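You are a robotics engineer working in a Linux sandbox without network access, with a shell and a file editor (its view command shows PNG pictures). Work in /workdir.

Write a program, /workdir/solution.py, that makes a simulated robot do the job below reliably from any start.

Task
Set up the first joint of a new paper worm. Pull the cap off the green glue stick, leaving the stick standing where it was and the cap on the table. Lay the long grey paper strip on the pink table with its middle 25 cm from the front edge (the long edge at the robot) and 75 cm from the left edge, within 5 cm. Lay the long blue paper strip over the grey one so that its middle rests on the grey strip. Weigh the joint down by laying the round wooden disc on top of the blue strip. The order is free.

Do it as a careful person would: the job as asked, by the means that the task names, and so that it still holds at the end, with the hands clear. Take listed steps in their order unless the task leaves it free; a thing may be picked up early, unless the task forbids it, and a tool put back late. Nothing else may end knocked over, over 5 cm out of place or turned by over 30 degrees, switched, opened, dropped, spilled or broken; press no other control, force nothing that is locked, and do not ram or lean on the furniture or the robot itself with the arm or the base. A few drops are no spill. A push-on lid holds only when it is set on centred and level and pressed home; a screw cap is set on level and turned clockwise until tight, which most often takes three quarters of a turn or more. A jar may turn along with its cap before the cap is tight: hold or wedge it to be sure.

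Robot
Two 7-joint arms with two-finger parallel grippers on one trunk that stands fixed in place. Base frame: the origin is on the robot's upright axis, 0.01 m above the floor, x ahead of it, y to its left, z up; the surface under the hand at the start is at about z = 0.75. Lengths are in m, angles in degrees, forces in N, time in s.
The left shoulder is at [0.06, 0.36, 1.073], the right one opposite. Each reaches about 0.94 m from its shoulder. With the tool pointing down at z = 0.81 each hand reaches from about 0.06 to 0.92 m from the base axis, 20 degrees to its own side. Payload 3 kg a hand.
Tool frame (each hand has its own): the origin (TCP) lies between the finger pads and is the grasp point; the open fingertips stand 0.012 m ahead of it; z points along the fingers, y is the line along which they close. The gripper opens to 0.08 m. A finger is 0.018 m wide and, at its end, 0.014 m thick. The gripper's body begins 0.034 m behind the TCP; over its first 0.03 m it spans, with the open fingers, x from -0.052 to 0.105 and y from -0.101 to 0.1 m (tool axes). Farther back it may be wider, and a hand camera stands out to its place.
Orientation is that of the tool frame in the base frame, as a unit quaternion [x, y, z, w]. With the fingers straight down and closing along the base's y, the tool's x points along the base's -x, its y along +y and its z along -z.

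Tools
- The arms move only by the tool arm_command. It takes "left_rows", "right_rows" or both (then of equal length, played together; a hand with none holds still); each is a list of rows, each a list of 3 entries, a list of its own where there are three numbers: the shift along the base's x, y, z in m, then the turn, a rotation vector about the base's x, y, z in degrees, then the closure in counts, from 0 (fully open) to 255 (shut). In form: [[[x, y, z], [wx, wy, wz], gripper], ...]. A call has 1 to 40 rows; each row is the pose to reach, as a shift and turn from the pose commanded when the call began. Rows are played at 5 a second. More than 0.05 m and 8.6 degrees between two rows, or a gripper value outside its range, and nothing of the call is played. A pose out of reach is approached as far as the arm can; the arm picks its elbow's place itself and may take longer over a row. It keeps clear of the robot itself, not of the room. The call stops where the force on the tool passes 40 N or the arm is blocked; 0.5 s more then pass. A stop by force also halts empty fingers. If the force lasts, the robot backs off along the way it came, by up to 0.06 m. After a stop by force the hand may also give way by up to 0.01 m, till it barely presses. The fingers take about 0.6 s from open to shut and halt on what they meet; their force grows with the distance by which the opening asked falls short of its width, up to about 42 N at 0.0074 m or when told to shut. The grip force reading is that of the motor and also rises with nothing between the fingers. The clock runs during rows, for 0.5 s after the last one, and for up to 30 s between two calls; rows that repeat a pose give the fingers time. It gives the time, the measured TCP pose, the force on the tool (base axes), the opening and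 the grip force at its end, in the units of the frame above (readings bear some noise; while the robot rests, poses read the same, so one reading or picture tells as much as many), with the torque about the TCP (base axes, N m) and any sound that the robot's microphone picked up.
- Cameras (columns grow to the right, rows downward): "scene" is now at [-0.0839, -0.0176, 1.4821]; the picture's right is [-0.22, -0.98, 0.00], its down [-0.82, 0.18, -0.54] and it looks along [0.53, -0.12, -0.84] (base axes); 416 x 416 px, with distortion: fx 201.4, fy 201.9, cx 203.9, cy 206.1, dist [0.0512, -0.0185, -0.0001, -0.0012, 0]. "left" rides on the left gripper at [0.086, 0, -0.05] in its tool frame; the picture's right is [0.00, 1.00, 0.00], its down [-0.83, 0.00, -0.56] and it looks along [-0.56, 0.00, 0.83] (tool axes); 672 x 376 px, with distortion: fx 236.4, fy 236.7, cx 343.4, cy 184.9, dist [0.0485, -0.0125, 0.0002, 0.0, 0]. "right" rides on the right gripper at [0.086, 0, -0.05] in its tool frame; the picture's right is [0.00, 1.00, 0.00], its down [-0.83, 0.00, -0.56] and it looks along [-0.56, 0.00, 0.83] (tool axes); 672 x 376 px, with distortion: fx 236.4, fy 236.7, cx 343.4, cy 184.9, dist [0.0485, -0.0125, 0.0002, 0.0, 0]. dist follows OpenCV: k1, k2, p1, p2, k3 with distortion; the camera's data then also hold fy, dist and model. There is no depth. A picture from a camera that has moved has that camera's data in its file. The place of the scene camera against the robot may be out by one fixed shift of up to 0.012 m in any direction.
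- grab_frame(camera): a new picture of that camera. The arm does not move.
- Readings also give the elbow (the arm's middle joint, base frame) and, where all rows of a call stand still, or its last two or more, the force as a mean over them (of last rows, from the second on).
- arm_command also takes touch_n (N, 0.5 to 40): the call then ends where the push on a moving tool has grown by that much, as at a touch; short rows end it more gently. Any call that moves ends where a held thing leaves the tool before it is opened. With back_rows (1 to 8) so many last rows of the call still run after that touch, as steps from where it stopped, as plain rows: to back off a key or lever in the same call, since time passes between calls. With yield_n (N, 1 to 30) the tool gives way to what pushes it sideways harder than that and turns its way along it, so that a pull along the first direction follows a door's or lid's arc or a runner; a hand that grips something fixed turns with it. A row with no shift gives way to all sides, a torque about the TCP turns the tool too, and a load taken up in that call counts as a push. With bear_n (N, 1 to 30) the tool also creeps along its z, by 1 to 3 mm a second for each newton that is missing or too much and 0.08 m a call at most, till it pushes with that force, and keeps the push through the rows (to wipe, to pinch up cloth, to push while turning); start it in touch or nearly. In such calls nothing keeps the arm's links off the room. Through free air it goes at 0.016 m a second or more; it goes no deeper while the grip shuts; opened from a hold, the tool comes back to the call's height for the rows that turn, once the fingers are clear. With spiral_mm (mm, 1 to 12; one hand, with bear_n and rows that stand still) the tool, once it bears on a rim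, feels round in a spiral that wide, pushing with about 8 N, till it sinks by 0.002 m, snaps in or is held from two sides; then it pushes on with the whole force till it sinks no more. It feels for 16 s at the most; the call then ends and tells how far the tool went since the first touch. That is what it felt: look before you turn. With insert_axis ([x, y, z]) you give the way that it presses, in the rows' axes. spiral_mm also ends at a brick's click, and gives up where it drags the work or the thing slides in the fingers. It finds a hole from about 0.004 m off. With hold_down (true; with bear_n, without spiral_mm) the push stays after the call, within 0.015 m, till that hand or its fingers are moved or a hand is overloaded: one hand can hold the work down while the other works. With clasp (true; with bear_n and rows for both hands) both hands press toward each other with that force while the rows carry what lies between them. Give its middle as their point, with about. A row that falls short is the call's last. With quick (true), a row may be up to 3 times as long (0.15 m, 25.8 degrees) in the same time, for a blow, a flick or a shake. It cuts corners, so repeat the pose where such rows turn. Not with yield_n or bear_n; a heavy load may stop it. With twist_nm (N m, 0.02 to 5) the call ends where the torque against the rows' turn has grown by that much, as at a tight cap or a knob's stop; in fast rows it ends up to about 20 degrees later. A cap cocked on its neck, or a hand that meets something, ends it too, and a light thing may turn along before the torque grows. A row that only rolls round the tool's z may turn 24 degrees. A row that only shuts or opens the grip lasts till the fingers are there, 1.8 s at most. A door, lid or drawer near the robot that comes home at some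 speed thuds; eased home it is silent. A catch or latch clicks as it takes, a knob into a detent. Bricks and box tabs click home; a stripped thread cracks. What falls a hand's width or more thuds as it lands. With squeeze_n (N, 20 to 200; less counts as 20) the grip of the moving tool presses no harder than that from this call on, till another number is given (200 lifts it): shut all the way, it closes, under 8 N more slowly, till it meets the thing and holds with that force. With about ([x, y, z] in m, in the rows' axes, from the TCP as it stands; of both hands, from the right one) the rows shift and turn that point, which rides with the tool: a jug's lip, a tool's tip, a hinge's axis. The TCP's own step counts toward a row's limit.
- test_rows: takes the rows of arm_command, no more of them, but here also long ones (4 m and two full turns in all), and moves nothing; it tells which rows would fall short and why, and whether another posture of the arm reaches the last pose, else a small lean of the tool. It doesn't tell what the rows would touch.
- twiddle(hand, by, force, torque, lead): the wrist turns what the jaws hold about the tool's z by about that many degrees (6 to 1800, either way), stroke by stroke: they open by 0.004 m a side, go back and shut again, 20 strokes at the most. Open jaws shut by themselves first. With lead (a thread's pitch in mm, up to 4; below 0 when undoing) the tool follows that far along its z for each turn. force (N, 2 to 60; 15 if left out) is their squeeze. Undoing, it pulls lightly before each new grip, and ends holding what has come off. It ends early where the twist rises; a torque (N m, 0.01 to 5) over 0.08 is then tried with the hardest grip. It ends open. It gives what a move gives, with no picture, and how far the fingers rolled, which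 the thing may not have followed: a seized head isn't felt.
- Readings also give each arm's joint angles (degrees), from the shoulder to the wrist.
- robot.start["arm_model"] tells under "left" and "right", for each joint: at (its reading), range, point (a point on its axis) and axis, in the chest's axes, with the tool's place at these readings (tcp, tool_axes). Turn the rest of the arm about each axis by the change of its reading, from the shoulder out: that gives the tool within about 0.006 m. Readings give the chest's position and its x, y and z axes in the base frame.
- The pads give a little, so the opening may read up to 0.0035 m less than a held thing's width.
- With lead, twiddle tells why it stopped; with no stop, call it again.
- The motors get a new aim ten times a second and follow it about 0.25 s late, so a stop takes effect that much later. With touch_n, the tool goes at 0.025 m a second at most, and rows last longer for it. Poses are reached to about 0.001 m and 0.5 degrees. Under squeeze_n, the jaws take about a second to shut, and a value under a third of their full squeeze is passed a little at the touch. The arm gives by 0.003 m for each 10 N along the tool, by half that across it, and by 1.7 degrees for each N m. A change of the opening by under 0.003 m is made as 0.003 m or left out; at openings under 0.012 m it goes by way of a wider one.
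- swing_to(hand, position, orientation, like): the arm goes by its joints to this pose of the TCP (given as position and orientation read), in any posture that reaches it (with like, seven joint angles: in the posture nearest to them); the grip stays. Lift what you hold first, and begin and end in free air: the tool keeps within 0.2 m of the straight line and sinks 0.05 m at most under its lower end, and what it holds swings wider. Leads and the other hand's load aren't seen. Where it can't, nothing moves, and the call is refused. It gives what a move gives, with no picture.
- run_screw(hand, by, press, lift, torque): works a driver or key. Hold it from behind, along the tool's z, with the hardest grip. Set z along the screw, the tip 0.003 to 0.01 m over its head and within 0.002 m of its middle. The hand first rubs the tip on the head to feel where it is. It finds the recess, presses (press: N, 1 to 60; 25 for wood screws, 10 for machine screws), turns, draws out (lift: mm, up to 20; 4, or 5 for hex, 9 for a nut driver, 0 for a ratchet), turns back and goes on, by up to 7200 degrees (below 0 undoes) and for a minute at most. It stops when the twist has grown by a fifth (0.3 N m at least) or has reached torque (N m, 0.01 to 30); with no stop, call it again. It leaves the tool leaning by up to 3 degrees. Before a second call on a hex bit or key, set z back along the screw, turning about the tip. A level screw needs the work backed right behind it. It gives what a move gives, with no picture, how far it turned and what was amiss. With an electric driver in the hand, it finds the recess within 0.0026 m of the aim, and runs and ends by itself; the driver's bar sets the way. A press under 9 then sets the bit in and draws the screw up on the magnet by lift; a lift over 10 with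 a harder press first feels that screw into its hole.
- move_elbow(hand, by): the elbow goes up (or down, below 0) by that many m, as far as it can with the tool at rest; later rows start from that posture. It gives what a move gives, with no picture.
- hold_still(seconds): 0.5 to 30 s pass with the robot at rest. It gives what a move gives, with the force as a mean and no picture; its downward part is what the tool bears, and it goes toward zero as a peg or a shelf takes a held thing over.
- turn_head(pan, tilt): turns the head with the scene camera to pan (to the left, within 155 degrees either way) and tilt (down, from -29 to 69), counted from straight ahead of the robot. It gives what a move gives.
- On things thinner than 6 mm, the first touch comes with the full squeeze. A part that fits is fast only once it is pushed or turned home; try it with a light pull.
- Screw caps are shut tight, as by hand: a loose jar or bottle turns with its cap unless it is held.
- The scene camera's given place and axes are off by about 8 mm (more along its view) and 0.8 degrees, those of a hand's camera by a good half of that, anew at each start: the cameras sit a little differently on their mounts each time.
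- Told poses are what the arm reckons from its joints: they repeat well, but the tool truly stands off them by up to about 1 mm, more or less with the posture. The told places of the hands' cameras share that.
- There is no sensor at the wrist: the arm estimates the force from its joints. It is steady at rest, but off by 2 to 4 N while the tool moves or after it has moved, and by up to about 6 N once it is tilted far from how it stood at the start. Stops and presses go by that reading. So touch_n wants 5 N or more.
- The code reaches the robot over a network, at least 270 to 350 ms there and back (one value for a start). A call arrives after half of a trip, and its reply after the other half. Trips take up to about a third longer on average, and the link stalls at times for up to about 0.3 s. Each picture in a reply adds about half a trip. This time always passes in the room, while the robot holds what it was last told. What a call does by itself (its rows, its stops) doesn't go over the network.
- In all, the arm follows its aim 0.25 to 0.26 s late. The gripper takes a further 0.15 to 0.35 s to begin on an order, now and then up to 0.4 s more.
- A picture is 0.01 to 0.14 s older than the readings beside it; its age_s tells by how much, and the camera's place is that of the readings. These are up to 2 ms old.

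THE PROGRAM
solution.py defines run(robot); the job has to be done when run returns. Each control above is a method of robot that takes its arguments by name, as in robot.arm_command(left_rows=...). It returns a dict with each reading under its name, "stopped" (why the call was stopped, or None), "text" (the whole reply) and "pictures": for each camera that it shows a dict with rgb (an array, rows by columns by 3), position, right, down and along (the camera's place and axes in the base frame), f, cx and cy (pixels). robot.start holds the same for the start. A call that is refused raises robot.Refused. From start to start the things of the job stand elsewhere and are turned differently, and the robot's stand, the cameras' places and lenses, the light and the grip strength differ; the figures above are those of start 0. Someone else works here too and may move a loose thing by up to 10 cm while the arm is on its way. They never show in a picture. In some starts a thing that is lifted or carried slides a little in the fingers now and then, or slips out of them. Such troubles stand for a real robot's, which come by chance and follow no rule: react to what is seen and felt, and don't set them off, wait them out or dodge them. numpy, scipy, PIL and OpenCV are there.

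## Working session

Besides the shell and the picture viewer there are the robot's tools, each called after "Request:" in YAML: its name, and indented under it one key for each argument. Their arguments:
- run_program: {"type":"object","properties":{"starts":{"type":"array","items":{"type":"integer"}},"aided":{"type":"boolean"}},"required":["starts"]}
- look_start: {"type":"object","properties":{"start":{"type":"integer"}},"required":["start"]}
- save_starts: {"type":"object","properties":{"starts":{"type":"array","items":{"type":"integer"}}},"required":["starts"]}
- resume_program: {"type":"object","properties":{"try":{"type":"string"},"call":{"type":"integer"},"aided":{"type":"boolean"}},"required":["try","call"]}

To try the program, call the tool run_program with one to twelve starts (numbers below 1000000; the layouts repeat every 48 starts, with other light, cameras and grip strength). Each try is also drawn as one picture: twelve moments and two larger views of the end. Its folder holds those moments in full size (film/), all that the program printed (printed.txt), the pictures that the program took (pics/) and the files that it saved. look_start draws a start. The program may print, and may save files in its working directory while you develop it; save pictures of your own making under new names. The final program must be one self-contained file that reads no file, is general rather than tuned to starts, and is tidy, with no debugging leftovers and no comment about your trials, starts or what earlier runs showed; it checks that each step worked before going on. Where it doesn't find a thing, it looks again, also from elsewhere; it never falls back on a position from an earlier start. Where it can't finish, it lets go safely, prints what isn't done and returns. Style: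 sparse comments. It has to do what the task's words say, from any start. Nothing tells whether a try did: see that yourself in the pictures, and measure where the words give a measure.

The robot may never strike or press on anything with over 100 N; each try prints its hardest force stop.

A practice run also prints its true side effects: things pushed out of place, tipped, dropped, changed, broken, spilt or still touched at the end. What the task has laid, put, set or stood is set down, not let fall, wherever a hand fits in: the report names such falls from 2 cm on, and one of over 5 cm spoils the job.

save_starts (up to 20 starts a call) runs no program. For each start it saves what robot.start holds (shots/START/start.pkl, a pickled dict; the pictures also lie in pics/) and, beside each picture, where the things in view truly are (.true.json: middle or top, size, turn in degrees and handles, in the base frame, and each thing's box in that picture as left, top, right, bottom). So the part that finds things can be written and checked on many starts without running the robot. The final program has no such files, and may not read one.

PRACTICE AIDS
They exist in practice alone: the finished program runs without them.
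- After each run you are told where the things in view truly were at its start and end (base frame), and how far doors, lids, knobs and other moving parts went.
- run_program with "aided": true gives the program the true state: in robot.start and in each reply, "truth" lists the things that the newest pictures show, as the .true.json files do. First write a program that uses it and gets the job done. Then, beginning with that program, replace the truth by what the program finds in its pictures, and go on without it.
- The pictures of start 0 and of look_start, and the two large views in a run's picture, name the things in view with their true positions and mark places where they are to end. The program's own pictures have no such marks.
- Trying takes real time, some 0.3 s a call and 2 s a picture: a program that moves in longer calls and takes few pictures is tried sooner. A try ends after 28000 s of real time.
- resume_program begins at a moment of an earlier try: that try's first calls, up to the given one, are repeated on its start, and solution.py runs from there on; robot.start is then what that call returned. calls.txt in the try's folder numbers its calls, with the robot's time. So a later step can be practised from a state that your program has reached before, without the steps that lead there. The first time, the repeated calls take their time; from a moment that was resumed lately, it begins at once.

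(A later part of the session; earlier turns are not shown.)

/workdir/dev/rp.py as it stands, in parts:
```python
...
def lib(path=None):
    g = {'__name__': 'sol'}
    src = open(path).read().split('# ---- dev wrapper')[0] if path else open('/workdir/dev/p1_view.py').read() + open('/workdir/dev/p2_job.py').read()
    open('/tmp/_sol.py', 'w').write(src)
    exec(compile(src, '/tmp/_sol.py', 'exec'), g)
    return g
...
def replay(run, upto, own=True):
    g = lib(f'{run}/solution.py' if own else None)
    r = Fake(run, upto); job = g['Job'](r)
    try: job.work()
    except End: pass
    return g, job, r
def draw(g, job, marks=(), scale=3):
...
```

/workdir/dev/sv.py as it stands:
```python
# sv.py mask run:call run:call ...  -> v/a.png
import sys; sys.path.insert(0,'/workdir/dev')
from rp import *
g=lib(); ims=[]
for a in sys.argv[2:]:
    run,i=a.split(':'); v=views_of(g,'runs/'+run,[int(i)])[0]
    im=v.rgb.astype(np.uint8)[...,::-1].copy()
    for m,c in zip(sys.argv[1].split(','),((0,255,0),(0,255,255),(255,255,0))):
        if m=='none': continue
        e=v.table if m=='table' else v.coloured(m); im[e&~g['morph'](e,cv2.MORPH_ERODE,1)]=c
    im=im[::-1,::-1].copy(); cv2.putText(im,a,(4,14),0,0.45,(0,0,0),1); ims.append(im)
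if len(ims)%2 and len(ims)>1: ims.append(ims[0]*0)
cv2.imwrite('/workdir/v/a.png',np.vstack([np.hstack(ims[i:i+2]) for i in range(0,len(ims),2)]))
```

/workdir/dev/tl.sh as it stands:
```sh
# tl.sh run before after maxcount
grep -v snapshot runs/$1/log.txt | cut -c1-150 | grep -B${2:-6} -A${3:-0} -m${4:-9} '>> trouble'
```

Request:
run_program:
  starts: [0,4,18,31,2,3,5,6]
  aided: true

```text
start 0: the program ran to its end; ended at 239 s after 116 calls; force stops 0; side effects: none; picture: runs/013_start0/film.png
truly, at the start (base frame, m): glue stick middle [0.71, -0.187, 0.793], turned -94.0 degrees; paper strip middle [0.84, 0.257, 0.751], its own corners [[0.983, 0.217, 0.751], [0.708, 0.326, 0.754], [0.698, 0.298, 0.754], [0.973, 0.19, 0.751]], 100% lying open; pink craft table top [0.763, 0.13, 0.75], turned -94.0 degrees; paper strip middle [0.77, -0.016, 0.751], its own corners [[0.87, 0.095, 0.751], [0.653, -0.108, 0.751], [0.67, -0.128, 0.751], [0.887, 0.077, 0.751]], 100% lying open; wooden disc middle [0.364, -0.236, 0.753], turned 67.0 degrees; glue cap middle [0.71, -0.187, 0.824], turned -94.0 degrees; paper slip middle [0.621, -0.381, 0.75], its own corners [[0.584, -0.328, 0.75], [0.584, -0.433, 0.75], [0.658, -0.433, 0.75], [0.658, -0.328, 0.75]], 100% lying open; paper circle middle [0.64, -0.262, 0.75], its own corners [[0.622, -0.241, 0.75], [0.619, -0.279, 0.75], [0.657, -0.282, 0.75], [0.66, -0.244, 0.75]], 100% lying open; glue stick knob middle [0.71, -0.187, 0.756], turned to -0.0 degrees (shut 0.0, open 360.0); mixing dish middle [0.756, -0.39, 0.761], turned -94.0 degrees; paint brush middle [0.828, -0.299, 0.754], turned 0.0 degrees; paint brush middle [0.836, -0.262, 0.754], turned -12.0 degrees; jar cap middle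 [0.842, -0.062, 0.784], turned -94.0 degrees; jar cap middle [0.87, -0.039, 0.784], turned -94.0 degrees
truly, at the end (base frame, m): glue stick middle [0.711, -0.186, 0.793], turned -94.0 degrees; paper strip middle [0.563, 0.134, 0.751], its own corners [[0.687, 0.051, 0.751], [0.459, 0.24, 0.752], [0.441, 0.217, 0.753], [0.669, 0.028, 0.751]], 100% lying open; pink craft table top [0.763, 0.13, 0.75], turned -94.0 degrees; paper strip middle [0.563, 0.133, 0.751], its own corners [[0.648, 0.256, 0.751], [0.459, 0.026, 0.751], [0.478, 0.009, 0.751], [0.667, 0.239, 0.751]], 100% lying open; wooden disc middle [0.562, 0.134, 0.754], turned 66.0 degrees; paper slip middle [0.621, -0.381, 0.75], its own corners [[0.584, -0.328, 0.75], [0.584, -0.433, 0.75], [0.658, -0.433, 0.75], [0.658, -0.328, 0.75]], 100% lying open; mixing dish middle [0.756, -0.39, 0.761], turned -94.0 degrees; paper circle middle [0.64, -0.262, 0.75], its own corners [[0.622, -0.241, 0.75], [0.619, -0.279, 0.75], [0.657, -0.282, 0.75], [0.66, -0.244, 0.75]], 100% lying open; glue middle [0.711, -0.186, 0.796], slid to 0.0 (shut 0.0, open 0.004); glue stick knob middle [0.711, -0.186, 0.756], turned to 0.0 degrees (shut 0.0, open 360.0); paint brush middle [0.828, -0.299, 0.754], turned 0.0 degrees; googly eye middle [0.88, -0.417, 0.755], turned 46.0 degrees; googly eye middle [0.881, -0.456, 0.755], turned 116.0 degrees; paint brush middle [0.836, -0.262, 0.754], turned -12.0 degrees; small tray middle [0.893, -0.43, 0.757], turned -94.0 degrees; glue cap middle [0.684, -0.105, 0.762], turned -99.0 degrees
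truly, parts that move: glue stick knob turns from 0 (shut) to 360 (open) degrees: -0 at the start, -0 to -0 on the way, 0 at the end; peg's sprung half turns from 0 (shut) to 14 (open) degrees: -0 at the start, -0 to -0 on the way, -0 at the end; peg's sprung half turns from 0 (shut) to 14 (open) degrees: -0 at the start, -0 to -0 on the way, -0 at the end; peg's sprung half turns from 0 (shut) to 14 (open) degrees: -0 at the start, -0 to -0 on the way, -0 at the end; stapler head turns from 4 (shut) to 0 (open) degrees: 4 at the start, 4 to 4 on the way, 4 at the end; glue slides from 0 (shut) to 4 (open) mm: -0 at the start, -0 to -0 on the way, 0 at the end
done

start 4: the program ran to its end; ended at 253 s after 130 calls; force stops 0; side effects: none; picture: runs/013_start4/film.png
truly, at the start (base frame, m): glue stick middle [0.646, -0.262, 0.81], turned -92.0 degrees; paper strip middle [0.761, 0.187, 0.768], its own corners [[0.905, 0.151, 0.768], [0.626, 0.251, 0.771], [0.617, 0.222, 0.77], [0.896, 0.124, 0.768]], 100% lying open; pink craft table top [0.688, 0.057, 0.767], turned -92.0 degrees; paper strip middle [0.7, -0.089, 0.768], its own corners [[0.796, 0.026, 0.768], [0.587, -0.186, 0.768], [0.604, -0.204, 0.768], [0.814, 0.008, 0.768]], 100% lying open; wooden disc middle [0.562, -0.247, 0.77], turned 144.0 degrees; glue cap middle [0.646, -0.262, 0.841], turned -92.0 degrees; paper circle middle [0.578, -0.339, 0.767], its own corners [[0.56, -0.32, 0.767], [0.559, -0.358, 0.767], [0.597, -0.359, 0.767], [0.598, -0.321, 0.767]], 100% lying open; paper slip middle [0.564, -0.459, 0.767], its own corners [[0.525, -0.408, 0.767], [0.529, -0.513, 0.767], [0.603, -0.51, 0.767], [0.599, -0.405, 0.767]], 100% lying open; glue stick knob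 middle [0.646, -0.262, 0.773], turned to -0.0 degrees (shut 0.0, open 360.0); pen cap middle [0.577, 0.417, 0.773], turned -173.0 degrees; mixing dish middle [0.699, -0.464, 0.778], turned -92.0 degrees; peg's sprung half middle [0.674, 0.442, 0.778], turned to -0.0 degrees (shut 0.0, open 14.0); clothes peg middle [0.672, 0.448, 0.771], turned -72.0 degrees; felt pen middle [0.571, 0.47, 0.773], turned -173.0 degrees; paint brush middle [0.775, -0.332, 0.771], turned -10.0 degrees; paint brush middle [0.768, -0.37, 0.771], turned 2.0 degrees
truly, at the end (base frame, m): glue stick middle [0.646, -0.261, 0.81], turned -92.0 degrees; paper strip middle [0.49, 0.064, 0.767], its own corners [[0.615, -0.016, 0.768], [0.383, 0.168, 0.769], [0.365, 0.144, 0.769], [0.597, -0.039, 0.768]], 100% lying open; pink craft table top [0.688, 0.057, 0.767], turned -92.0 degrees; paper strip middle [0.49, 0.065, 0.767], its own corners [[0.573, 0.19, 0.768], [0.388, -0.043, 0.768], [0.407, -0.06, 0.768], [0.593, 0.174, 0.768]], 100% lying open; wooden disc middle [0.488, 0.064, 0.771], turned 160.0 degrees; paper slip middle [0.564, -0.459, 0.767], its own corners [[0.525, -0.408, 0.767], [0.529, -0.513, 0.767], [0.603, -0.51, 0.767], [0.599, -0.405, 0.767]], 100% lying open; glue middle [0.646, -0.261, 0.813], slid to -0.0 (shut 0.0, open 0.004); paper circle middle [0.578, -0.339, 0.767], its own corners [[0.56, -0.32, 0.767], [0.559, -0.358, 0.767], [0.597, -0.359, 0.767], [0.598, -0.321, 0.767]], 100% lying open; mixing dish middle [0.699, -0.464, 0.778], turned -92.0 degrees; glue stick knob middle [0.646, -0.261, 0.773], turned to 0.0 degrees (shut 0.0, open 360.0); glue cap middle [0.612, -0.204, 0.778], turned -79.0 degrees; paint brush middle [0.768, -0.37, 0.771], turned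 2.0 degrees; paint brush middle [0.775, -0.332, 0.771], turned -10.0 degrees; googly eye middle [0.824, -0.486, 0.772], turned 48.0 degrees; googly eye middle [0.827, -0.524, 0.772], turned 118.0 degrees; small tray middle [0.838, -0.499, 0.774], turned -92.0 degrees
truly, parts that move: glue stick knob turns from 0 (shut) to 360 (open) degrees: -0 at the start, -0 to -0 on the way, 0 at the end; peg's sprung half turns from 0 (shut) to 14 (open) degrees: -0 at the start, -0 to -0 on the way, -0 at the end; peg's sprung half turns from 0 (shut) to 14 (open) degrees: -0 at the start, -0 to -0 on the way, -0 at the end; peg's sprung half turns from 0 (shut) to 14 (open) degrees: -0 at the start, -0 to -0 on the way, -0 at the end; stapler head turns from 4 (shut) to 0 (open) degrees: 4 at the start, 4 to 4 on the way, 4 at the end; glue slides from 0 (shut) to 4 (open) mm: -0 at the start, -0 to -0 on the way, -0 at the end
trouble: the disc is not between the fingers
done

start 18: the program ran to its end; ended at 240 s after 124 calls; force stops 0; side effects: none; picture: runs/013_start18/film.png
truly, at the start (base frame, m): glue stick middle [0.727, -0.189, 0.793], turned -95.0 degrees; paper strip middle [0.866, 0.253, 0.751], its own corners [[1.008, 0.21, 0.751], [0.735, 0.324, 0.754], [0.724, 0.296, 0.754], [0.997, 0.183, 0.751]], 100% lying open; pink craft table top [0.786, 0.127, 0.75], turned -95.0 degrees; paper strip middle [0.79, -0.019, 0.751], its own corners [[0.893, 0.09, 0.751], [0.672, -0.109, 0.751], [0.688, -0.129, 0.751], [0.909, 0.071, 0.751]], 100% lying open; wooden disc middle [0.566, -0.262, 0.753], turned -172.0 degrees; glue cap middle [0.727, -0.189, 0.824], turned -95.0 degrees; paper circle middle [0.655, -0.262, 0.75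], its own corners [[0.638, -0.242, 0.75], [0.635, -0.28, 0.75], [0.672, -0.283, 0.75], [0.676, -0.245, 0.75]], 100% lying open; paper slip middle [0.634, -0.381, 0.75], its own corners [[0.598, -0.328, 0.75], [0.596, -0.433, 0.75], [0.67, -0.434, 0.75], [0.672, -0.329, 0.75]], 100% lying open; glue stick knob middle [0.727, -0.189, 0.756], turned to -0.0 degrees (shut 0.0, open 360.0); mixing dish middle [0.769, -0.393, 0.761], turned -95.0 degrees
truly, at the end (base frame, m): glue stick middle [0.728, -0.188, 0.793], turned -95.0 degrees; paper strip middle [0.587, 0.126, 0.751], its own corners [[0.687, 0.016, 0.751], [0.511, 0.254, 0.753], [0.487, 0.235, 0.753], [0.664, -0.002, 0.751]], 100% lying open; pink craft table top [0.786, 0.127, 0.75], turned -95.0 degrees; paper strip middle [0.589, 0.124, 0.751], its own corners [[0.702, 0.223, 0.751], [0.463, 0.045, 0.751], [0.477, 0.024, 0.751], [0.716, 0.203, 0.751]], 100% lying open; wooden disc middle [0.582, 0.12, 0.754], turned -132.0 degrees; paper slip middle [0.634, -0.381, 0.75], its own corners [[0.598, -0.328, 0.75], [0.596, -0.433, 0.75], [0.67, -0.434, 0.75], [0.672, -0.329, 0.75]], 100% lying open; paper circle middle [0.655, -0.262, 0.75], its own corners [[0.638, -0.242, 0.75], [0.635, -0.28, 0.75], [0.672, -0.283, 0.75], [0.676, -0.245, 0.75]], 100% lying open; mixing dish middle [0.769, -0.393, 0.761], turned -95.0 degrees; glue middle [0.728, -0.188, 0.797], slid to -0.0 (shut 0.0, open 0.004); glue stick knob middle [0.728, -0.188, 0.756], turned to 0.0 degrees (shut 0.0, open 360.0); glue cap middle [0.672, -0.131, 0.762], turned -93.0 degrees; paint brush middle [0.843, -0.303, 0.754], turned -1.0 degrees; googly eye middle [0.893, -0.423, 0.756], turned 45.0 degrees; paint brush middle [0.851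, -0.266, 0.754], turned -13.0 degrees; googly eye middle [0.893, -0.461, 0.756], turned 115.0 degrees; small tray middle [0.905, -0.436, 0.757], turned -95.0 degrees
truly, parts that move: glue stick knob turns from 0 (shut) to 360 (open) degrees: -0 at the start, -0 to -0 on the way, 0 at the end; peg's sprung half turns from 0 (shut) to 14 (open) degrees: -0 at the start, -0 to -0 on the way, -0 at the end; peg's sprung half turns from 0 (shut) to 14 (open) degrees: -0 at the start, -0 to -0 on the way, -0 at the end; peg's sprung half turns from 0 (shut) to 14 (open) degrees: -0 at the start, -0 to -0 on the way, -0 at the end; stapler head turns from 4 (shut) to 0 (open) degrees: 4 at the start, 4 to 4 on the way, 4 at the end; staple magazine turns from 0 (shut) to 7 (open) degrees: 7 at the start, 7 to 7 on the way, 7 at the end; glue slides from 0 (shut) to 4 (open) mm: -0 at the start, -0 to -0 on the way, -0 at the end
trouble: the disc is not between the fingers
done

start 31: the program ran to its end; ended at 250 s after 130 calls; force stops 0; side effects: none; picture: runs/013_start31/film.png
truly, at the start (base frame, m): glue stick middle [0.629, -0.25, 0.809], turned -94.0 degrees; paper strip middle [0.761, 0.193, 0.767], its own corners [[0.904, 0.152, 0.767], [0.629, 0.263, 0.77], [0.619, 0.235, 0.769], [0.894, 0.125, 0.766]], 100% lying open; pink craft table top [0.683, 0.067, 0.766], turned -94.0 degrees; paper strip middle [0.69, -0.08, 0.766], its own corners [[0.791, 0.031, 0.767], [0.572, -0.172, 0.766], [0.589, -0.191, 0.766], [0.807, 0.012, 0.767]], 100% lying open; wooden disc middle [0.437, 0.045, 0.769], turned 160.0 degrees; glue cap middle [0.629, -0.25, 0.84], turned -94.0 degrees; glue stick knob middle [0.629, -0.25,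 0.772], turned to -0.0 degrees (shut 0.0, open 360.0); paper circle middle [0.558, -0.325, 0.766], its own corners [[0.541, -0.304, 0.766], [0.538, -0.342, 0.766], [0.576, -0.345, 0.766], [0.579, -0.307, 0.766]], 100% lying open; paint brush middle [0.754, -0.326, 0.769], turned -12.0 degrees; mixing dish middle [0.674, -0.454, 0.776], turned -94.0 degrees; paint brush middle [0.747, -0.363, 0.769], turned 0.0 degrees; paper slip middle [0.539, -0.444, 0.766], its own corners [[0.502, -0.391, 0.766], [0.502, -0.496, 0.766], [0.576, -0.496, 0.766], [0.576, -0.391, 0.766]], 100% lying open; jar cap middle [0.768, -0.156, 0.8], turned -94.0 degrees; jar cap middle [0.762, -0.126, 0.8], turned -94.0 degrees; paint jar middle [0.768, -0.156, 0.785], turned -94.0 degrees; jar cap middle [0.791, -0.136, 0.8], turned -94.0 degrees
truly, at the end (base frame, m): glue stick middle [0.629, -0.25, 0.809], turned -94.0 degrees; paper strip middle [0.483, 0.066, 0.766], its own corners [[0.614, -0.004, 0.767], [0.369, 0.161, 0.768], [0.353, 0.136, 0.768], [0.599, -0.029, 0.767]], 100% lying open; pink craft table top [0.683, 0.067, 0.766], turned -94.0 degrees; paper strip middle [0.484, 0.068, 0.766], its own corners [[0.557, 0.199, 0.767], [0.392, -0.049, 0.766], [0.413, -0.064, 0.767], [0.577, 0.185, 0.767]], 100% lying open; wooden disc middle [0.477, 0.064, 0.769], turned 153.0 degrees; paper slip middle [0.539, -0.444, 0.766], its own corners [[0.502, -0.391, 0.766], [0.502, -0.496, 0.766], [0.576, -0.496, 0.766], [0.576, -0.391, 0.766]], 100% lying open; mixing dish middle [0.674, -0.454, 0.776], turned -94.0 degrees; glue middle [0.629, -0.25, 0.812], slid to 0.0 (shut 0.0, open 0.004); paper circle middle [0.558, -0.325, 0.766], its own corners [[0.541, -0.304, 0.766], [0.538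, -0.342, 0.766], [0.576, -0.345, 0.766], [0.579, -0.307, 0.766]], 100% lying open; glue stick knob middle [0.629, -0.25, 0.772], turned to 0.0 degrees (shut 0.0, open 360.0); paint brush middle [0.747, -0.363, 0.769], turned 0.0 degrees; paint brush middle [0.754, -0.326, 0.769], turned -12.0 degrees; googly eye middle [0.798, -0.482, 0.771], turned 46.0 degrees; googly eye middle [0.799, -0.52, 0.771], turned 116.0 degrees; glue cap middle [0.601, -0.167, 0.777], turned -96.0 degrees; small tray middle [0.811, -0.495, 0.773], turned -94.0 degrees
truly, parts that move: glue stick knob turns from 0 (shut) to 360 (open) degrees: -0 at the start, -0 to -0 on the way, 0 at the end; peg's sprung half turns from 0 (shut) to 14 (open) degrees: -0 at the start, -0 to -0 on the way, -0 at the end; peg's sprung half turns from 0 (shut) to 14 (open) degrees: -0 at the start, -0 to -0 on the way, -0 at the end; peg's sprung half turns from 0 (shut) to 14 (open) degrees: -0 at the start, -0 to -0 on the way, -0 at the end; stapler head turns from 4 (shut) to 0 (open) degrees: 4 at the start, 4 to 4 on the way, 4 at the end; glue slides from 0 (shut) to 4 (open) mm: 0 at the start, 0 to 0 on the way, 0 at the end
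done

start 2: the program ran to its end; ended at 253 s after 125 calls; force stops 0; side effects: none; picture: runs/013_start2/film.png
truly, at the start (base frame, m): glue stick middle [0.687, -0.185, 0.802], turned -85.0 degrees; paper strip middle [0.742, 0.275, 0.76], its own corners [[0.89, 0.259, 0.76], [0.601, 0.321, 0.763], [0.595, 0.291, 0.762], [0.884, 0.23, 0.76]], 100% lying open; pink craft table top [0.687, 0.137, 0.759], turned -85.0 degrees; paper strip middle [0.718, -0.006, 0.759], its own corners [[0.799, 0.12, 0.76], [0.618, -0.117, 0.76], [0.638, -0.133, 0.76], [0.818, 0.104, 0.76]], 100% lying open; wooden disc middle [0.318, -0.334, 0.762], turned 54.0 degrees; glue cap middle [0.687, -0.185, 0.833], turned -85.0 degrees; paper circle middle [0.63, -0.27, 0.759], its own corners [[0.609, -0.253, 0.759], [0.613, -0.291, 0.759], [0.651, -0.287, 0.759], [0.647, -0.25, 0.759]], 100% lying open; paper slip middle [0.631, -0.391, 0.759], its own corners [[0.586, -0.345, 0.759], [0.603, -0.448, 0.759], [0.676, -0.436, 0.759], [0.659, -0.333, 0.759]], 100% lying open; glue stick knob middle [0.687, -0.185, 0.765], turned to -0.0 degrees (shut 0.0, open 360.0); mixing dish middle [0.766, -0.378, 0.77], turned -85.0 degrees; jar cap middle [0.821, -0.013, 0.793], turned -85.0 degrees; jar cap middle [0.797, -0.04, 0.793], turned -85.0 degrees; paint jar middle [0.821, -0.013, 0.778], turned -85.0 degrees; jar cap middle [0.849, -0.023, 0.793], turned -85.0 degrees; jar cap middle [0.828, -0.044, 0.793], turned -85.0 degrees; paint jar middle [0.797, -0.04, 0.778], turned -85.0 degrees
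truly, at the end (base frame, m): glue stick middle [0.688, -0.184, 0.802], turned -85.0 degrees; paper strip middle [0.486, 0.117, 0.759], its own corners [[0.621, 0.055, 0.76], [0.366, 0.205, 0.761], [0.352, 0.178, 0.761], [0.607, 0.03, 0.76]], 100% lying open; pink craft table top [0.687, 0.137, 0.759], turned -85.0 degrees; paper strip middle [0.488, 0.118, 0.759], its own corners [[0.553, 0.253, 0.76], [0.403, -0.004, 0.76], [0.424, -0.018, 0.76], [0.574, 0.24, 0.76]], 100% lying open; wooden disc middle [0.489, 0.119, 0.762], turned 48.0 degrees; paper slip middle [0.631, -0.391, 0.759], its own corners [[0.586, -0.345, 0.759], [0.603, -0.448, 0.759], [0.676, -0.436, 0.759], [0.659, -0.333, 0.759]], 100% lying open; paper circle middle [0.63, -0.27, 0.759], its own corners [[0.609, -0.253, 0.759], [0.613, -0.291, 0.759], [0.651, -0.287, 0.759], [0.647, -0.25, 0.759]], 100% lying open; mixing dish middle [0.766, -0.378, 0.77], turned -85.0 degrees; glue middle [0.688, -0.184, 0.805], slid to -0.0 (shut 0.0, open 0.004)
truly, parts that move: glue stick knob turns from 0 (shut) to 360 (open) degrees: -0 at the start, -0 to -0 on the way, 0 at the end; peg's sprung half turns from 0 (shut) to 14 (open) degrees: -0 at the start, -0 to -0 on the way, -0 at the end; peg's sprung half turns from 0 (shut) to 14 (open) degrees: -0 at the start, -0 to -0 on the way, -0 at the end; peg's sprung half turns from 0 (shut) to 14 (open) degrees: -0 at the start, -0 to -0 on the way, -0 at the end; stapler head turns from 4 (shut) to 0 (open) degrees: 4 at the start, 4 to 4 on the way, 4 at the end; glue slides from 0 (shut) to 4 (open) mm: -0 at the start, -0 to -0 on the way, -0 at the end
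done

start 3: the program ran to its end; ended at 332 s after 170 calls; force stops 1, the hardest at 40 N; side effects: none; picture: runs/013_start3/film.png
truly, at the start (base frame, m): glue stick middle [0.666, -0.211, 0.807], turned -85.0 degrees; paper strip middle [0.726, 0.248, 0.765], its own corners [[0.873, 0.23, 0.765], [0.584, 0.295, 0.768], [0.579, 0.266, 0.767], [0.867, 0.202, 0.765]], 100% lying open; pink craft table top [0.669, 0.111, 0.764], turned -85.0 degrees; paper strip middle [0.698, -0.033, 0.765], its own corners [[0.78, 0.092, 0.765], [0.597, -0.143, 0.765], [0.617, -0.159, 0.765], [0.8, 0.077, 0.765]], 100% lying open; wooden disc middle [0.387, -0.208, 0.767], turned -20.0 degrees; glue cap middle [0.666, -0.211, 0.838], turned -85.0 degrees; paper circle middle [0.608, -0.296, 0.764], its own corners [[0.587, -0.279, 0.764], [0.59, -0.317, 0.764], [0.628, -0.313, 0.764], [0.625, -0.275, 0.764]], 100% lying open; paper slip middle [0.608, -0.416, 0.764], its own corners [[0.563, -0.37, 0.764], [0.579, -0.474, 0.764], [0.652, -0.463, 0.764], [0.636, -0.359, 0.764]], 100% lying open; pen cap middle [0.516, 0.454, 0.77], turned -166.0 degrees; glue stick knob middle [0.666, -0.211, 0.77], turned to -0.0 degrees (shut 0.0, open 360.0); peg's sprung half middle [0.609, 0.491, 0.775], turned to -0.0 degrees (shut 0.0, open 14.0); clothes peg middle [0.606, 0.497, 0.769], turned -65.0 degrees; felt pen middle [0.503, 0.507, 0.77], turned -166.0 degrees; mixing dish middle [0.742, -0.405, 0.775], turned -85.0 degrees; jar cap middle [0.801, -0.041, 0.798], turned -85.0 degrees; paint brush middle [0.802, -0.266, 0.768], turned -3.0 degrees
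truly, at the end (base frame, m): glue stick middle [0.666, -0.211, 0.807], turned -85.0 degrees; paper strip middle [0.469, 0.083, 0.765], its own corners [[0.61, 0.037, 0.765], [0.34, 0.158, 0.766], [0.329, 0.131, 0.766], [0.599, 0.01, 0.765]], 100% lying open; pink craft table top [0.669, 0.111, 0.764], turned -85.0 degrees; paper strip middle [0.47, 0.084, 0.765], its own corners [[0.52, 0.226, 0.765], [0.399, -0.046, 0.765], [0.422, -0.057, 0.765], [0.543, 0.215, 0.765]], 100% lying open; wooden disc middle [0.469, 0.088, 0.768], turned -38.0 degrees; paper slip middle [0.608, -0.416, 0.764], its own corners [[0.563, -0.37, 0.764], [0.579, -0.474, 0.764], [0.652, -0.463, 0.764], [0.636, -0.359, 0.764]], 100% lying open; paper circle middle [0.608, -0.296, 0.764], its own corners [[0.587, -0.279, 0.764], [0.59, -0.317, 0.764], [0.628, -0.313, 0.764], [0.625, -0.275, 0.764]], 100% lying open; mixing dish middle [0.742, -0.405, 0.775], turned -85.0 degrees; glue middle [0.666, -0.211, 0.81], slid to 0.0 (shut 0.0, open 0.004); glue stick knob middle [0.666, -0.211, 0.77], turned to 0.0 degrees (shut 0.0, open 360.0); paint brush middle [0.8, -0.304, 0.768], turned 9.0 degrees; paint brush middle [0.802, -0.266, 0.768], turned -3.0 degrees; glue cap middle [0.634, -0.129, 0.776], turned -86.0 degrees; googly eye middle [0.869, -0.413, 0.769], turned 55.0 degrees; googly eye middle [0.877, -0.45, 0.769], turned 125.0 degrees; small tray middle [0.884, -0.423, 0.771], turned -85.0 degrees
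truly, parts that move: glue stick knob turns from 0 (shut) to 360 (open) degrees: -0 at the start, -0 to -0 on the way, 0 at the end; peg's sprung half turns from 0 (shut) to 14 (open) degrees: -0 at the start, -0 to -0 on the way, -0 at the end; peg's sprung half turns from 0 (shut) to 14 (open) degrees: -0 at the start, -0 to -0 on the way, -0 at the end; peg's sprung half turns from 0 (shut) to 14 (open) degrees: -0 at the start, -0 to -0 on the way, -0 at the end; lamp head turns from -20 (shut) to 70 (open) degrees: 27.6 at the start, 27.6 to 27.6 on the way, 27.6 at the end; glue slides from 0 (shut) to 4 (open) mm: -0 at the start, -0 to -0 on the way, 0 at the end
trouble: the right hand did not arrive (stopped in row 7 (right hand): the held thing left the tool; the commanded pose is now the measured one)
trouble: the right hand did not arrive (stopped in row 6 (right hand): the held thing left the tool; the commanded pose is now the measured one)
done

start 5: the program ran to its end; ended at 433 s after 210 calls; force stops 0; side effects: none; picture: runs/013_start5/film.png
truly, at the start (base frame, m): glue stick middle [0.636, -0.25, 0.804], turned -91.0 degrees; paper strip middle [0.744, 0.2, 0.762], its own corners [[0.889, 0.167, 0.762], [0.609, 0.262, 0.765], [0.6, 0.234, 0.764], [0.88, 0.139, 0.762]], 100% lying open; pink craft table top [0.673, 0.069, 0.761], turned -91.0 degrees; paper strip middle [0.687, -0.076, 0.761], its own corners [[0.782, 0.039, 0.762], [0.575, -0.175, 0.762], [0.593, -0.193, 0.762], [0.8, 0.022, 0.762]], 100% lying open; wooden disc middle [0.252, -0.001, 0.764], turned 92.0 degrees; glue cap middle [0.636, -0.25, 0.835], turned -91.0 degrees; glue stick knob middle [0.636, -0.25, 0.767], turned to -0.0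 degrees (shut 0.0, open 360.0); paper circle middle [0.569, -0.328, 0.761], its own corners [[0.551, -0.309, 0.761], [0.55, -0.347, 0.761], [0.588, -0.348, 0.761], [0.589, -0.31, 0.761]], 100% lying open; jar cap middle [0.77, -0.149, 0.795], turned -91.0 degrees; jar cap middle [0.762, -0.119, 0.795], turned -91.0 degrees; paint jar middle [0.77, -0.149, 0.78], turned -91.0 degrees; pen cap middle [0.558, 0.428, 0.767], turned -172.0 degrees; jar cap middle [0.792, -0.127, 0.795], turned -91.0 degrees; paint brush middle [0.765, -0.319, 0.765], turned -9.0 degrees; paint jar middle [0.762, -0.119, 0.78], turned -91.0 degrees; paper slip middle [0.556, -0.448, 0.761], its own corners [[0.517, -0.397, 0.761], [0.522, -0.502, 0.761], [0.596, -0.499, 0.761], [0.591, -0.394, 0.761]], 100% lying open
truly, at the end (base frame, m): glue stick middle [0.636, -0.25, 0.804], turned -91.0 degrees; paper strip middle [0.479, 0.073, 0.761], its own corners [[0.605, -0.003, 0.762], [0.369, 0.175, 0.763], [0.352, 0.151, 0.763], [0.589, -0.027, 0.762]], 100% lying open; pink craft table top [0.673, 0.069, 0.761], turned -91.0 degrees; paper strip middle [0.478, 0.072, 0.761], its own corners [[0.559, 0.198, 0.762], [0.378, -0.039, 0.762], [0.398, -0.055, 0.761], [0.579, 0.182, 0.762]], 100% lying open; wooden disc middle [0.481, 0.071, 0.764], turned 102.0 degrees; paper slip middle [0.556, -0.448, 0.761], its own corners [[0.517, -0.397, 0.761], [0.522, -0.502, 0.761], [0.596, -0.499, 0.761], [0.591, -0.394, 0.761]], 100% lying open; glue middle [0.636, -0.25, 0.807], slid to -0.0 (shut 0.0, open 0.004); paper circle middle [0.569, -0.328, 0.761], its own corners [[0.551, -0.309, 0.761], [0.55, -0.347, 0.761], [0.588, -0.348, 0.761], [0.589, -0.31, 0.761]], 100% lying open; mixing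 dish middle [0.691, -0.451, 0.772], turned -91.0 degrees; glue stick knob middle [0.636, -0.25, 0.767], turned to 0.0 degrees (shut 0.0, open 360.0); paint brush middle [0.759, -0.356, 0.765], turned 3.0 degrees; paint brush middle [0.765, -0.319, 0.765], turned -9.0 degrees; glue cap middle [0.612, -0.18, 0.772], turned -91.0 degrees; googly eye middle [0.817, -0.472, 0.766], turned 49.0 degrees; googly eye middle [0.82, -0.51, 0.766], turned 119.0 degrees; small tray middle [0.831, -0.484, 0.768], turned -91.0 degrees
truly, parts that move: glue stick knob turns from 0 (shut) to 360 (open) degrees: -0 at the start, -0 to -0 on the way, 0 at the end; peg's sprung half turns from 0 (shut) to 14 (open) degrees: -0 at the start, -0 to -0 on the way, -0 at the end; peg's sprung half turns from 0 (shut) to 14 (open) degrees: -0 at the start, -0 to -0 on the way, -0 at the end; peg's sprung half turns from 0 (shut) to 14 (open) degrees: -0 at the start, -0 to -0 on the way, -0 at the end; stapler head turns from 4 (shut) to 0 (open) degrees: 4 at the start, 4 to 4 on the way, 4 at the end; staple magazine turns from 0 (shut) to 7 (open) degrees: 7 at the start, 7 to 7 on the way, 7 at the end; glue slides from 0 (shut) to 4 (open) mm: -0 at the start, -0 to -0 on the way, -0 at the end
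trouble: no room to cross the strips
trouble: no room to cross the strips
trouble: no room to cross the strips
trouble: no room to cross the strips
trouble: no room to cross the strips
done

start 6: the program ran to its end; ended at 214 s after 113 calls; force stops 0; side effects: none; picture: runs/013_start6/film.png
truly, at the start (base frame, m): glue stick middle [0.616, -0.249, 0.811], turned -89.0 degrees; paper strip middle [0.704, 0.205, 0.769], its own corners [[0.85, 0.178, 0.769], [0.566, 0.261, 0.772], [0.559, 0.232, 0.771], [0.843, 0.15, 0.768]], 100% lying open; pink craft table top [0.639, 0.071, 0.768], turned -89.0 degrees; paper strip middle [0.66, -0.074, 0.768], its own corners [[0.749, 0.046, 0.769], [0.552, -0.177, 0.768], [0.571, -0.195, 0.768], [0.768, 0.029, 0.769]], 100% lying open; wooden disc middle [0.471, -0.358, 0.771], turned 91.0 degrees; glue cap middle [0.616, -0.249, 0.842], turned -89.0 degrees; paper circle middle [0.553, -0.331, 0.768], its own corners [[0.534, -0.312, 0.768], [0.535, -0.35, 0.768], [0.573, -0.349, 0.768], [0.572, -0.311, 0.768]], 100% lying open; paper slip middle [0.546, -0.451, 0.768], its own corners [[0.504, -0.402, 0.768], [0.514, -0.507, 0.768], [0.588, -0.5, 0.768], [0.578, -0.395, 0.768]], 100% lying open; mixing dish middle [0.681, -0.448, 0.778], turned -89.0 degrees; glue stick knob middle [0.616, -0.249, 0.774], turned to -0.0 degrees (shut 0.0, open 360.0); paint brush middle [0.745, -0.35, 0.771], turned 5.0 degrees; paint brush middle [0.749, -0.312, 0.771], turned -7.0 degrees; googly eye middle [0.807, -0.463, 0.773], turned 51.0 degrees; jar cap middle [0.762, -0.088, 0.802], turned -89.0 degrees; jar cap middle [0.746, -0.142, 0.802], turned -89.0 degrees; googly eye middle [0.812,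 -0.501, 0.773], turned 121.0 degrees
truly, at the end (base frame, m): glue stick middle [0.615, -0.25, 0.811], turned -89.0 degrees; paper strip middle [0.437, 0.065, 0.768], its own corners [[0.568, -0.005, 0.769], [0.323, 0.16, 0.77], [0.307, 0.135, 0.77], [0.552, -0.03, 0.769]], 100% lying open; pink craft table top [0.639, 0.071, 0.768], turned -89.0 degrees; paper strip middle [0.437, 0.068, 0.768], its own corners [[0.51, 0.199, 0.769], [0.345, -0.049, 0.768], [0.365, -0.064, 0.768], [0.531, 0.185, 0.769]], 100% lying open; wooden disc middle [0.435, 0.065, 0.771], turned 111.0 degrees; paper slip middle [0.546, -0.451, 0.768], its own corners [[0.504, -0.402, 0.768], [0.514, -0.507, 0.768], [0.588, -0.5, 0.768], [0.578, -0.395, 0.768]], 100% lying open; glue middle [0.615, -0.25, 0.814], slid to -0.0 (shut 0.0, open 0.004); mixing dish middle [0.681, -0.448, 0.778], turned -89.0 degrees; paper circle middle [0.553, -0.331, 0.768], its own corners [[0.534, -0.312, 0.768], [0.535, -0.35, 0.768], [0.573, -0.349, 0.768], [0.572, -0.311, 0.768]], 100% lying open; glue stick knob middle [0.615, -0.25, 0.774], turned to 0.0 degrees (shut 0.0, open 360.0); paint brush middle [0.745, -0.35, 0.771], turned 5.0 degrees; paint brush middle [0.749, -0.312, 0.771], turned -7.0 degrees; googly eye middle [0.807, -0.463, 0.773], turned 51.0 degrees; glue cap middle [0.588, -0.165, 0.779], turned -96.0 degrees; googly eye middle [0.812, -0.501, 0.773], turned 121.0 degrees; small tray middle [0.822, -0.475, 0.775], turned -89.0 degrees
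truly, parts that move: glue stick knob turns from 0 (shut) to 360 (open) degrees: -0 at the start, -0 to -0 on the way, 0 at the end; peg's sprung half turns from 0 (shut) to 14 (open) degrees: -0 at the start, -0 to -0 on the way, -0 at the end; stapler head turns from 4 (shut) to 0 (open) degrees: 4 at the start, 4 to 4 on the way, 4 at the end; peg's sprung half turns from 0 (shut) to 14 (open) degrees: -0 at the start, -0 to -0 on the way, -0 at the end; peg's sprung half turns from 0 (shut) to 14 (open) degrees: -0 at the start, -0 to -0 on the way, -0 at the end; lamp switch turns from -12 (shut) to 12 (open) degrees: 12 at the start, 12 to 12 on the way, 12 at the end; glue slides from 0 (shut) to 4 (open) mm: -0 at the start, -0 to -0 on the way, -0 at the end
done
```

```bash
cd /workdir; echo == 3; grep -B3 -A2 'its limit' runs/013_start3/log.txt | cut -c1-150; sh dev/tl.sh 013_start3 6 4; echo == 5; sh dev/tl.sh 013_start5 8 0 1;  grep -v 'snapshot\|tour\|park\|rise' runs/013_start5/log.txt | grep 'TRUE\|>>\|drag' | cut -c1-100 | sed -n 6,24p; for s in 18 31; do echo == $s; grep -v snapshot runs/013_start$s/log.txt | cut -c1-110 | grep -A1 ' carry/pick/grip\| carry/go\| carry/put'; done; sh dev/tl.sh 013_start18 3;  sh dev/tl.sh 013_start4 3
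```

```text
== 3
      TRUE wooden disc [0.406, -0.134, 0.767] 0
  >> trouble: the right hand did not arrive (stopped in row 7 (right hand): the held thing left the tool; the commanded pose is now the measured one)
75 149.7 let_go/grip r [0.4156, -0.1055, 0.79] [1.1, 1.0, 1.1] 0.0104  
76 152.1 let_go/put_down/feel_down r [0.4161, -0.1053, 0.7822] [-0.7, 3.9, 0.7] 0.0002 stopped in row 8 (right hand): the force on the tool passed its
77 153.1 let_go/put_down r [0.4159, -0.1053, 0.7821] [-1.1, 3.6, 0.6] 0.0002  
78 154.8 let_go/put_down/grip r [0.4159, -0.1052, 0.7821] [-0.9, 3.4, 0.6] 0.0141  
71 141.4 carry/pick/go r [0.387, -0.2073, 0.7773] [-1.5, 1.1, 0.2] 0.0801  
72 143.9 carry/pick/grip r [0.387, -0.2073, 0.7772] [-1.5, 1.1, 0.3] 0.0578  
73 145.4 carry/pick/go r [0.3866, -0.2074, 0.7903] [-1.8, 1.6, -0.6] 0.0578  
      TRUE wooden disc [0.386, -0.208, 0.78] 0
74 147.6 carry/go r [0.4156, -0.1057, 0.7899] [0.6, 1.3, -0.3] 0.0405 stopped in row 7 (right hand): the held thing left the tool; the comma 
      TRUE wooden disc [0.406, -0.134, 0.767] 0
  >> trouble: the right hand did not arrive (stopped in row 7 (right hand): the held thing left the tool; the commanded pose is now the measured one)
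75 149.7 let_go/grip r [0.4156, -0.1055, 0.79] [1.1, 1.0, 1.1] 0.0104  
76 152.1 let_go/put_down/feel_down r [0.4161, -0.1053, 0.7822] [-0.7, 3.9, 0.7] 0.0002 stopped in row 8 (right hand): the force on the tool passed its
77 153.1 let_go/put_down r [0.4159, -0.1053, 0.7821] [-1.1, 3.6, 0.6] 0.0002  
78 154.8 let_go/put_down/grip r [0.4159, -0.1052, 0.7821] [-0.9, 3.4, 0.6] 0.0141  
--
96 189.0 carry/pick/go r [0.4076, -0.1349, 0.7773] [0.2, 3.1, -0.4] 0.0796  
97 191.5 carry/pick/grip r [0.4077, -0.1348, 0.7773] [0.2, 3.1, -0.4] 0.0578  
98 193.9 carry/pick/go r [0.4074, -0.1348, 0.7906] [-0.5, 2.0, -0.4] 0.0578  
      TRUE wooden disc [0.407, -0.135, 0.78] 0
99 196.4 carry/go r [0.436, -0.031, 0.7904] [0.0, 1.7, 0.0] 0.0279 stopped in row 6 (right hand): the held thing left the tool; the comma 
      TRUE wooden disc [0.428, -0.06, 0.767] 0
  >> trouble: the right hand did not arrive (stopped in row 6 (right hand): the held thing left the tool; the commanded pose is now the measured one)
100 198.5 let_go/grip r [0.4358, -0.0311, 0.7903] [-0.7, 0.8, -1.3] 0.0  
101 199.8 let_go r [0.4359, -0.0309, 0.8019] [-1.4, 2.5, -0.6] 0.0  
102 201.8 let_go r [0.4368, -0.0312, 0.9041] [-0.7, 1.8, -1.6] 0.0801  
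103 205.3 survey/tour l [0.4193, 0.3003, 1.0996] [-1.7, 0.1, -0.1] 0.0801  
== 5
12 25.2 calibrate/feel_down l [0.3979, 0.2861, 0.773] [-0.8, 0.8, 1.9] 0.0799 stopped in row 21 (left hand): the force on the tool changed by as muc 
13 26.7 calibrate/feel_down l [0.3979, 0.286, 0.773] [-0.8, 0.8, 1.6] 0.0799 stopped in row 3 (left hand): the force on the tool changed by as much 
14 28.4 calibrate/go l [0.3975, 0.2862, 0.9125] [-0.3, -0.1, -0.6] 0.0799  
15 32.1 calibrate/go r [0.3979, -0.1218, 0.8194] [-1.2, 0.9, 1.1] 0.0799  
17 33.9 calibrate/go r [0.3981, -0.122, 0.7998] [-1.0, -0.4, -0.6] 0.0799  
18 38.9 calibrate/feel_down r [0.3984, -0.1224, 0.7735] [-1.4, -1.0, -0.8] 0.0799 stopped in row 21 (right hand): the force on the tool changed by as 
19 40.4 calibrate/feel_down r [0.3985, -0.1224, 0.7734] [-1.0, 0.1, -0.8] 0.0799 stopped in row 3 (right hand): the force on the tool changed by as mu
20 42.2 calibrate/go r [0.3973, -0.122, 0.9132] [0.8, -0.2, -2.8] 0.0799  
  >> trouble: no room to cross the strips
  >> trouble: no room to cross the strips
  >> trouble: no room to cross the strips
  >> trouble: no room to cross the strips
  >> trouble: no room to cross the strips
  >> trouble: no room to cross the strips
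124 267.8 slide/drag/go l [0.4789, 0.0768, 0.7738] [1.9, 2.7, 11.1] 0.0799  
      TRUE grey [0.48, 0.073, 0.761] 0.763
135 290.2 slide/drag/go r [0.6285, -0.0345, 0.7741] [2.9, 0.7, 7.6] 0.0799  
      TRUE blue [0.63, -0.034, 0.761] 0.762
      TRUE blue [0.627, -0.035, 0.761] 0.762
148 310.0 bridge/drag/go r [0.625, -0.0374, 0.7739] [0.8, 2.0, 8.4] 0.0799  
      TRUE blue [0.626, -0.037, 0.763] 0.778
151 317.5 bridge/drag/go r [0.4798, 0.0735, 0.7743] [0.6, -0.8, 7.7] 0.0716  
      TRUE blue [0.48, 0.074, 0.763] 0.777
      TRUE blue [0.479, 0.072, 0.761] 0.763
      TRUE wooden disc [0.252, -0.001, 0.777] 0
      TRUE wooden disc [0.48, 0.071, 0.777] 0
      TRUE wooden disc [0.481, 0.07, 0.764] 0
      TRUE glue cap [0.636, -0.251, 0.865] 0
== 18
81 156.4 carry/pick/grip r [0.5698, -0.1642, 0.7644] [-0.2, 0.6, 0.2] 0.058  
82 157.8 carry/pick/go r [0.5693, -0.1648, 0.7767] [0.1, 0.1, -1.5] 0.058  
--
83 161.7 carry/go r [0.5814, 0.1236, 0.7769] [-0.3, -0.5, -1.1] 0.058  
      TRUE wooden disc [0.582, 0.12, 0.765] 0
84 164.9 carry/put_down/feel_down r [0.5817, 0.1241, 0.7651] [0.1, -0.1, -1.4] 0.058 stopped in row 12 (right 
      TRUE wooden disc [0.582, 0.121, 0.754] 0
85 166.0 carry/put_down r [0.5811, 0.1231, 0.7654] [0.4, 0.2, -0.4] 0.058  
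86 167.4 carry/put_down/grip r [0.5811, 0.1232, 0.7653] [0.5, 0.1, -0.5] 0.072  
87 168.6 carry/rise/go r [0.5809, 0.1231, 0.7767] [-0.4, -0.8, -2.1] 0.072  
== 31
87 166.9 carry/pick/grip l [0.3374, 0.0462, 0.7791] [0.7, -2.2, -1.6] 0.0579  
88 168.4 carry/pick/go l [0.3372, 0.0464, 0.792] [0.5, -4.2, -3.8] 0.0579  
--
89 171.1 carry/go l [0.477, 0.0656, 0.7915] [-2.2, -3.6, -1.5] 0.0579  
      TRUE wooden disc [0.477, 0.065, 0.781] 0
90 174.3 carry/put_down/feel_down l [0.4775, 0.0655, 0.7794] [-1.1, -3.1, 0.5] 0.0579 stopped in row 11 (left 
      TRUE wooden disc [0.477, 0.064, 0.769] 0
91 175.3 carry/put_down l [0.4774, 0.0654, 0.7805] [0.1, -2.1, -1.9] 0.0579  
92 177.1 carry/put_down/grip l [0.4774, 0.0654, 0.7805] [0.0, -2.1, -1.9] 0.0719  
93 178.4 carry/rise/go l [0.4775, 0.0656, 0.792] [0.4, -4.0, -3.0] 0.0719  
59 118.6 carry/hover/go r [0.5635, -0.2627, 0.8905] [-0.6, 0.4, -0.4] 0.08  
61 121.1 carry/pick/go r [0.5652, -0.2608, 0.7767] [0.1, -0.4, -0.5] 0.08  
      TRUE wooden disc [0.569, -0.168, 0.753] 0
  >> trouble: the disc is not between the fingers
63 124.6 carry/hover/go r [0.5632, -0.2485, 0.9078] [2.7, -1.3, 0.4] 0.08  
65 128.0 carry/pick/go r [0.5614, -0.2489, 0.7941] [0.7, -1.3, 1.4] 0.08  
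      TRUE wooden disc [0.605, -0.193, 0.77] 0
  >> trouble: the disc is not between the fingers
```

```bash
cd /workdir; cat > /tmp/a.py <<'EOF'
import sys,time; sys.path.insert(0,'/workdir/dev')
from rp import *
g,job,r=replay('runs/013_start5',20)
print(job.things)
cv2.imwrite('v/b.png',draw(g,job,[],2))
EOF
python3 /tmp/a.py; python3 dev/sv.py table 013_start5:2 013_start5:4 013_start5:6 013_start5:8
```

```text
trouble: no room to cross the strips
{'blue': array([ 0.68918562, -0.07648695, 46.06407928]), 'grey': array([ 0.21006554, -0.13423446, 89.08207703]), 'disc': array([ 0.25294465, -0.00252811])}
```

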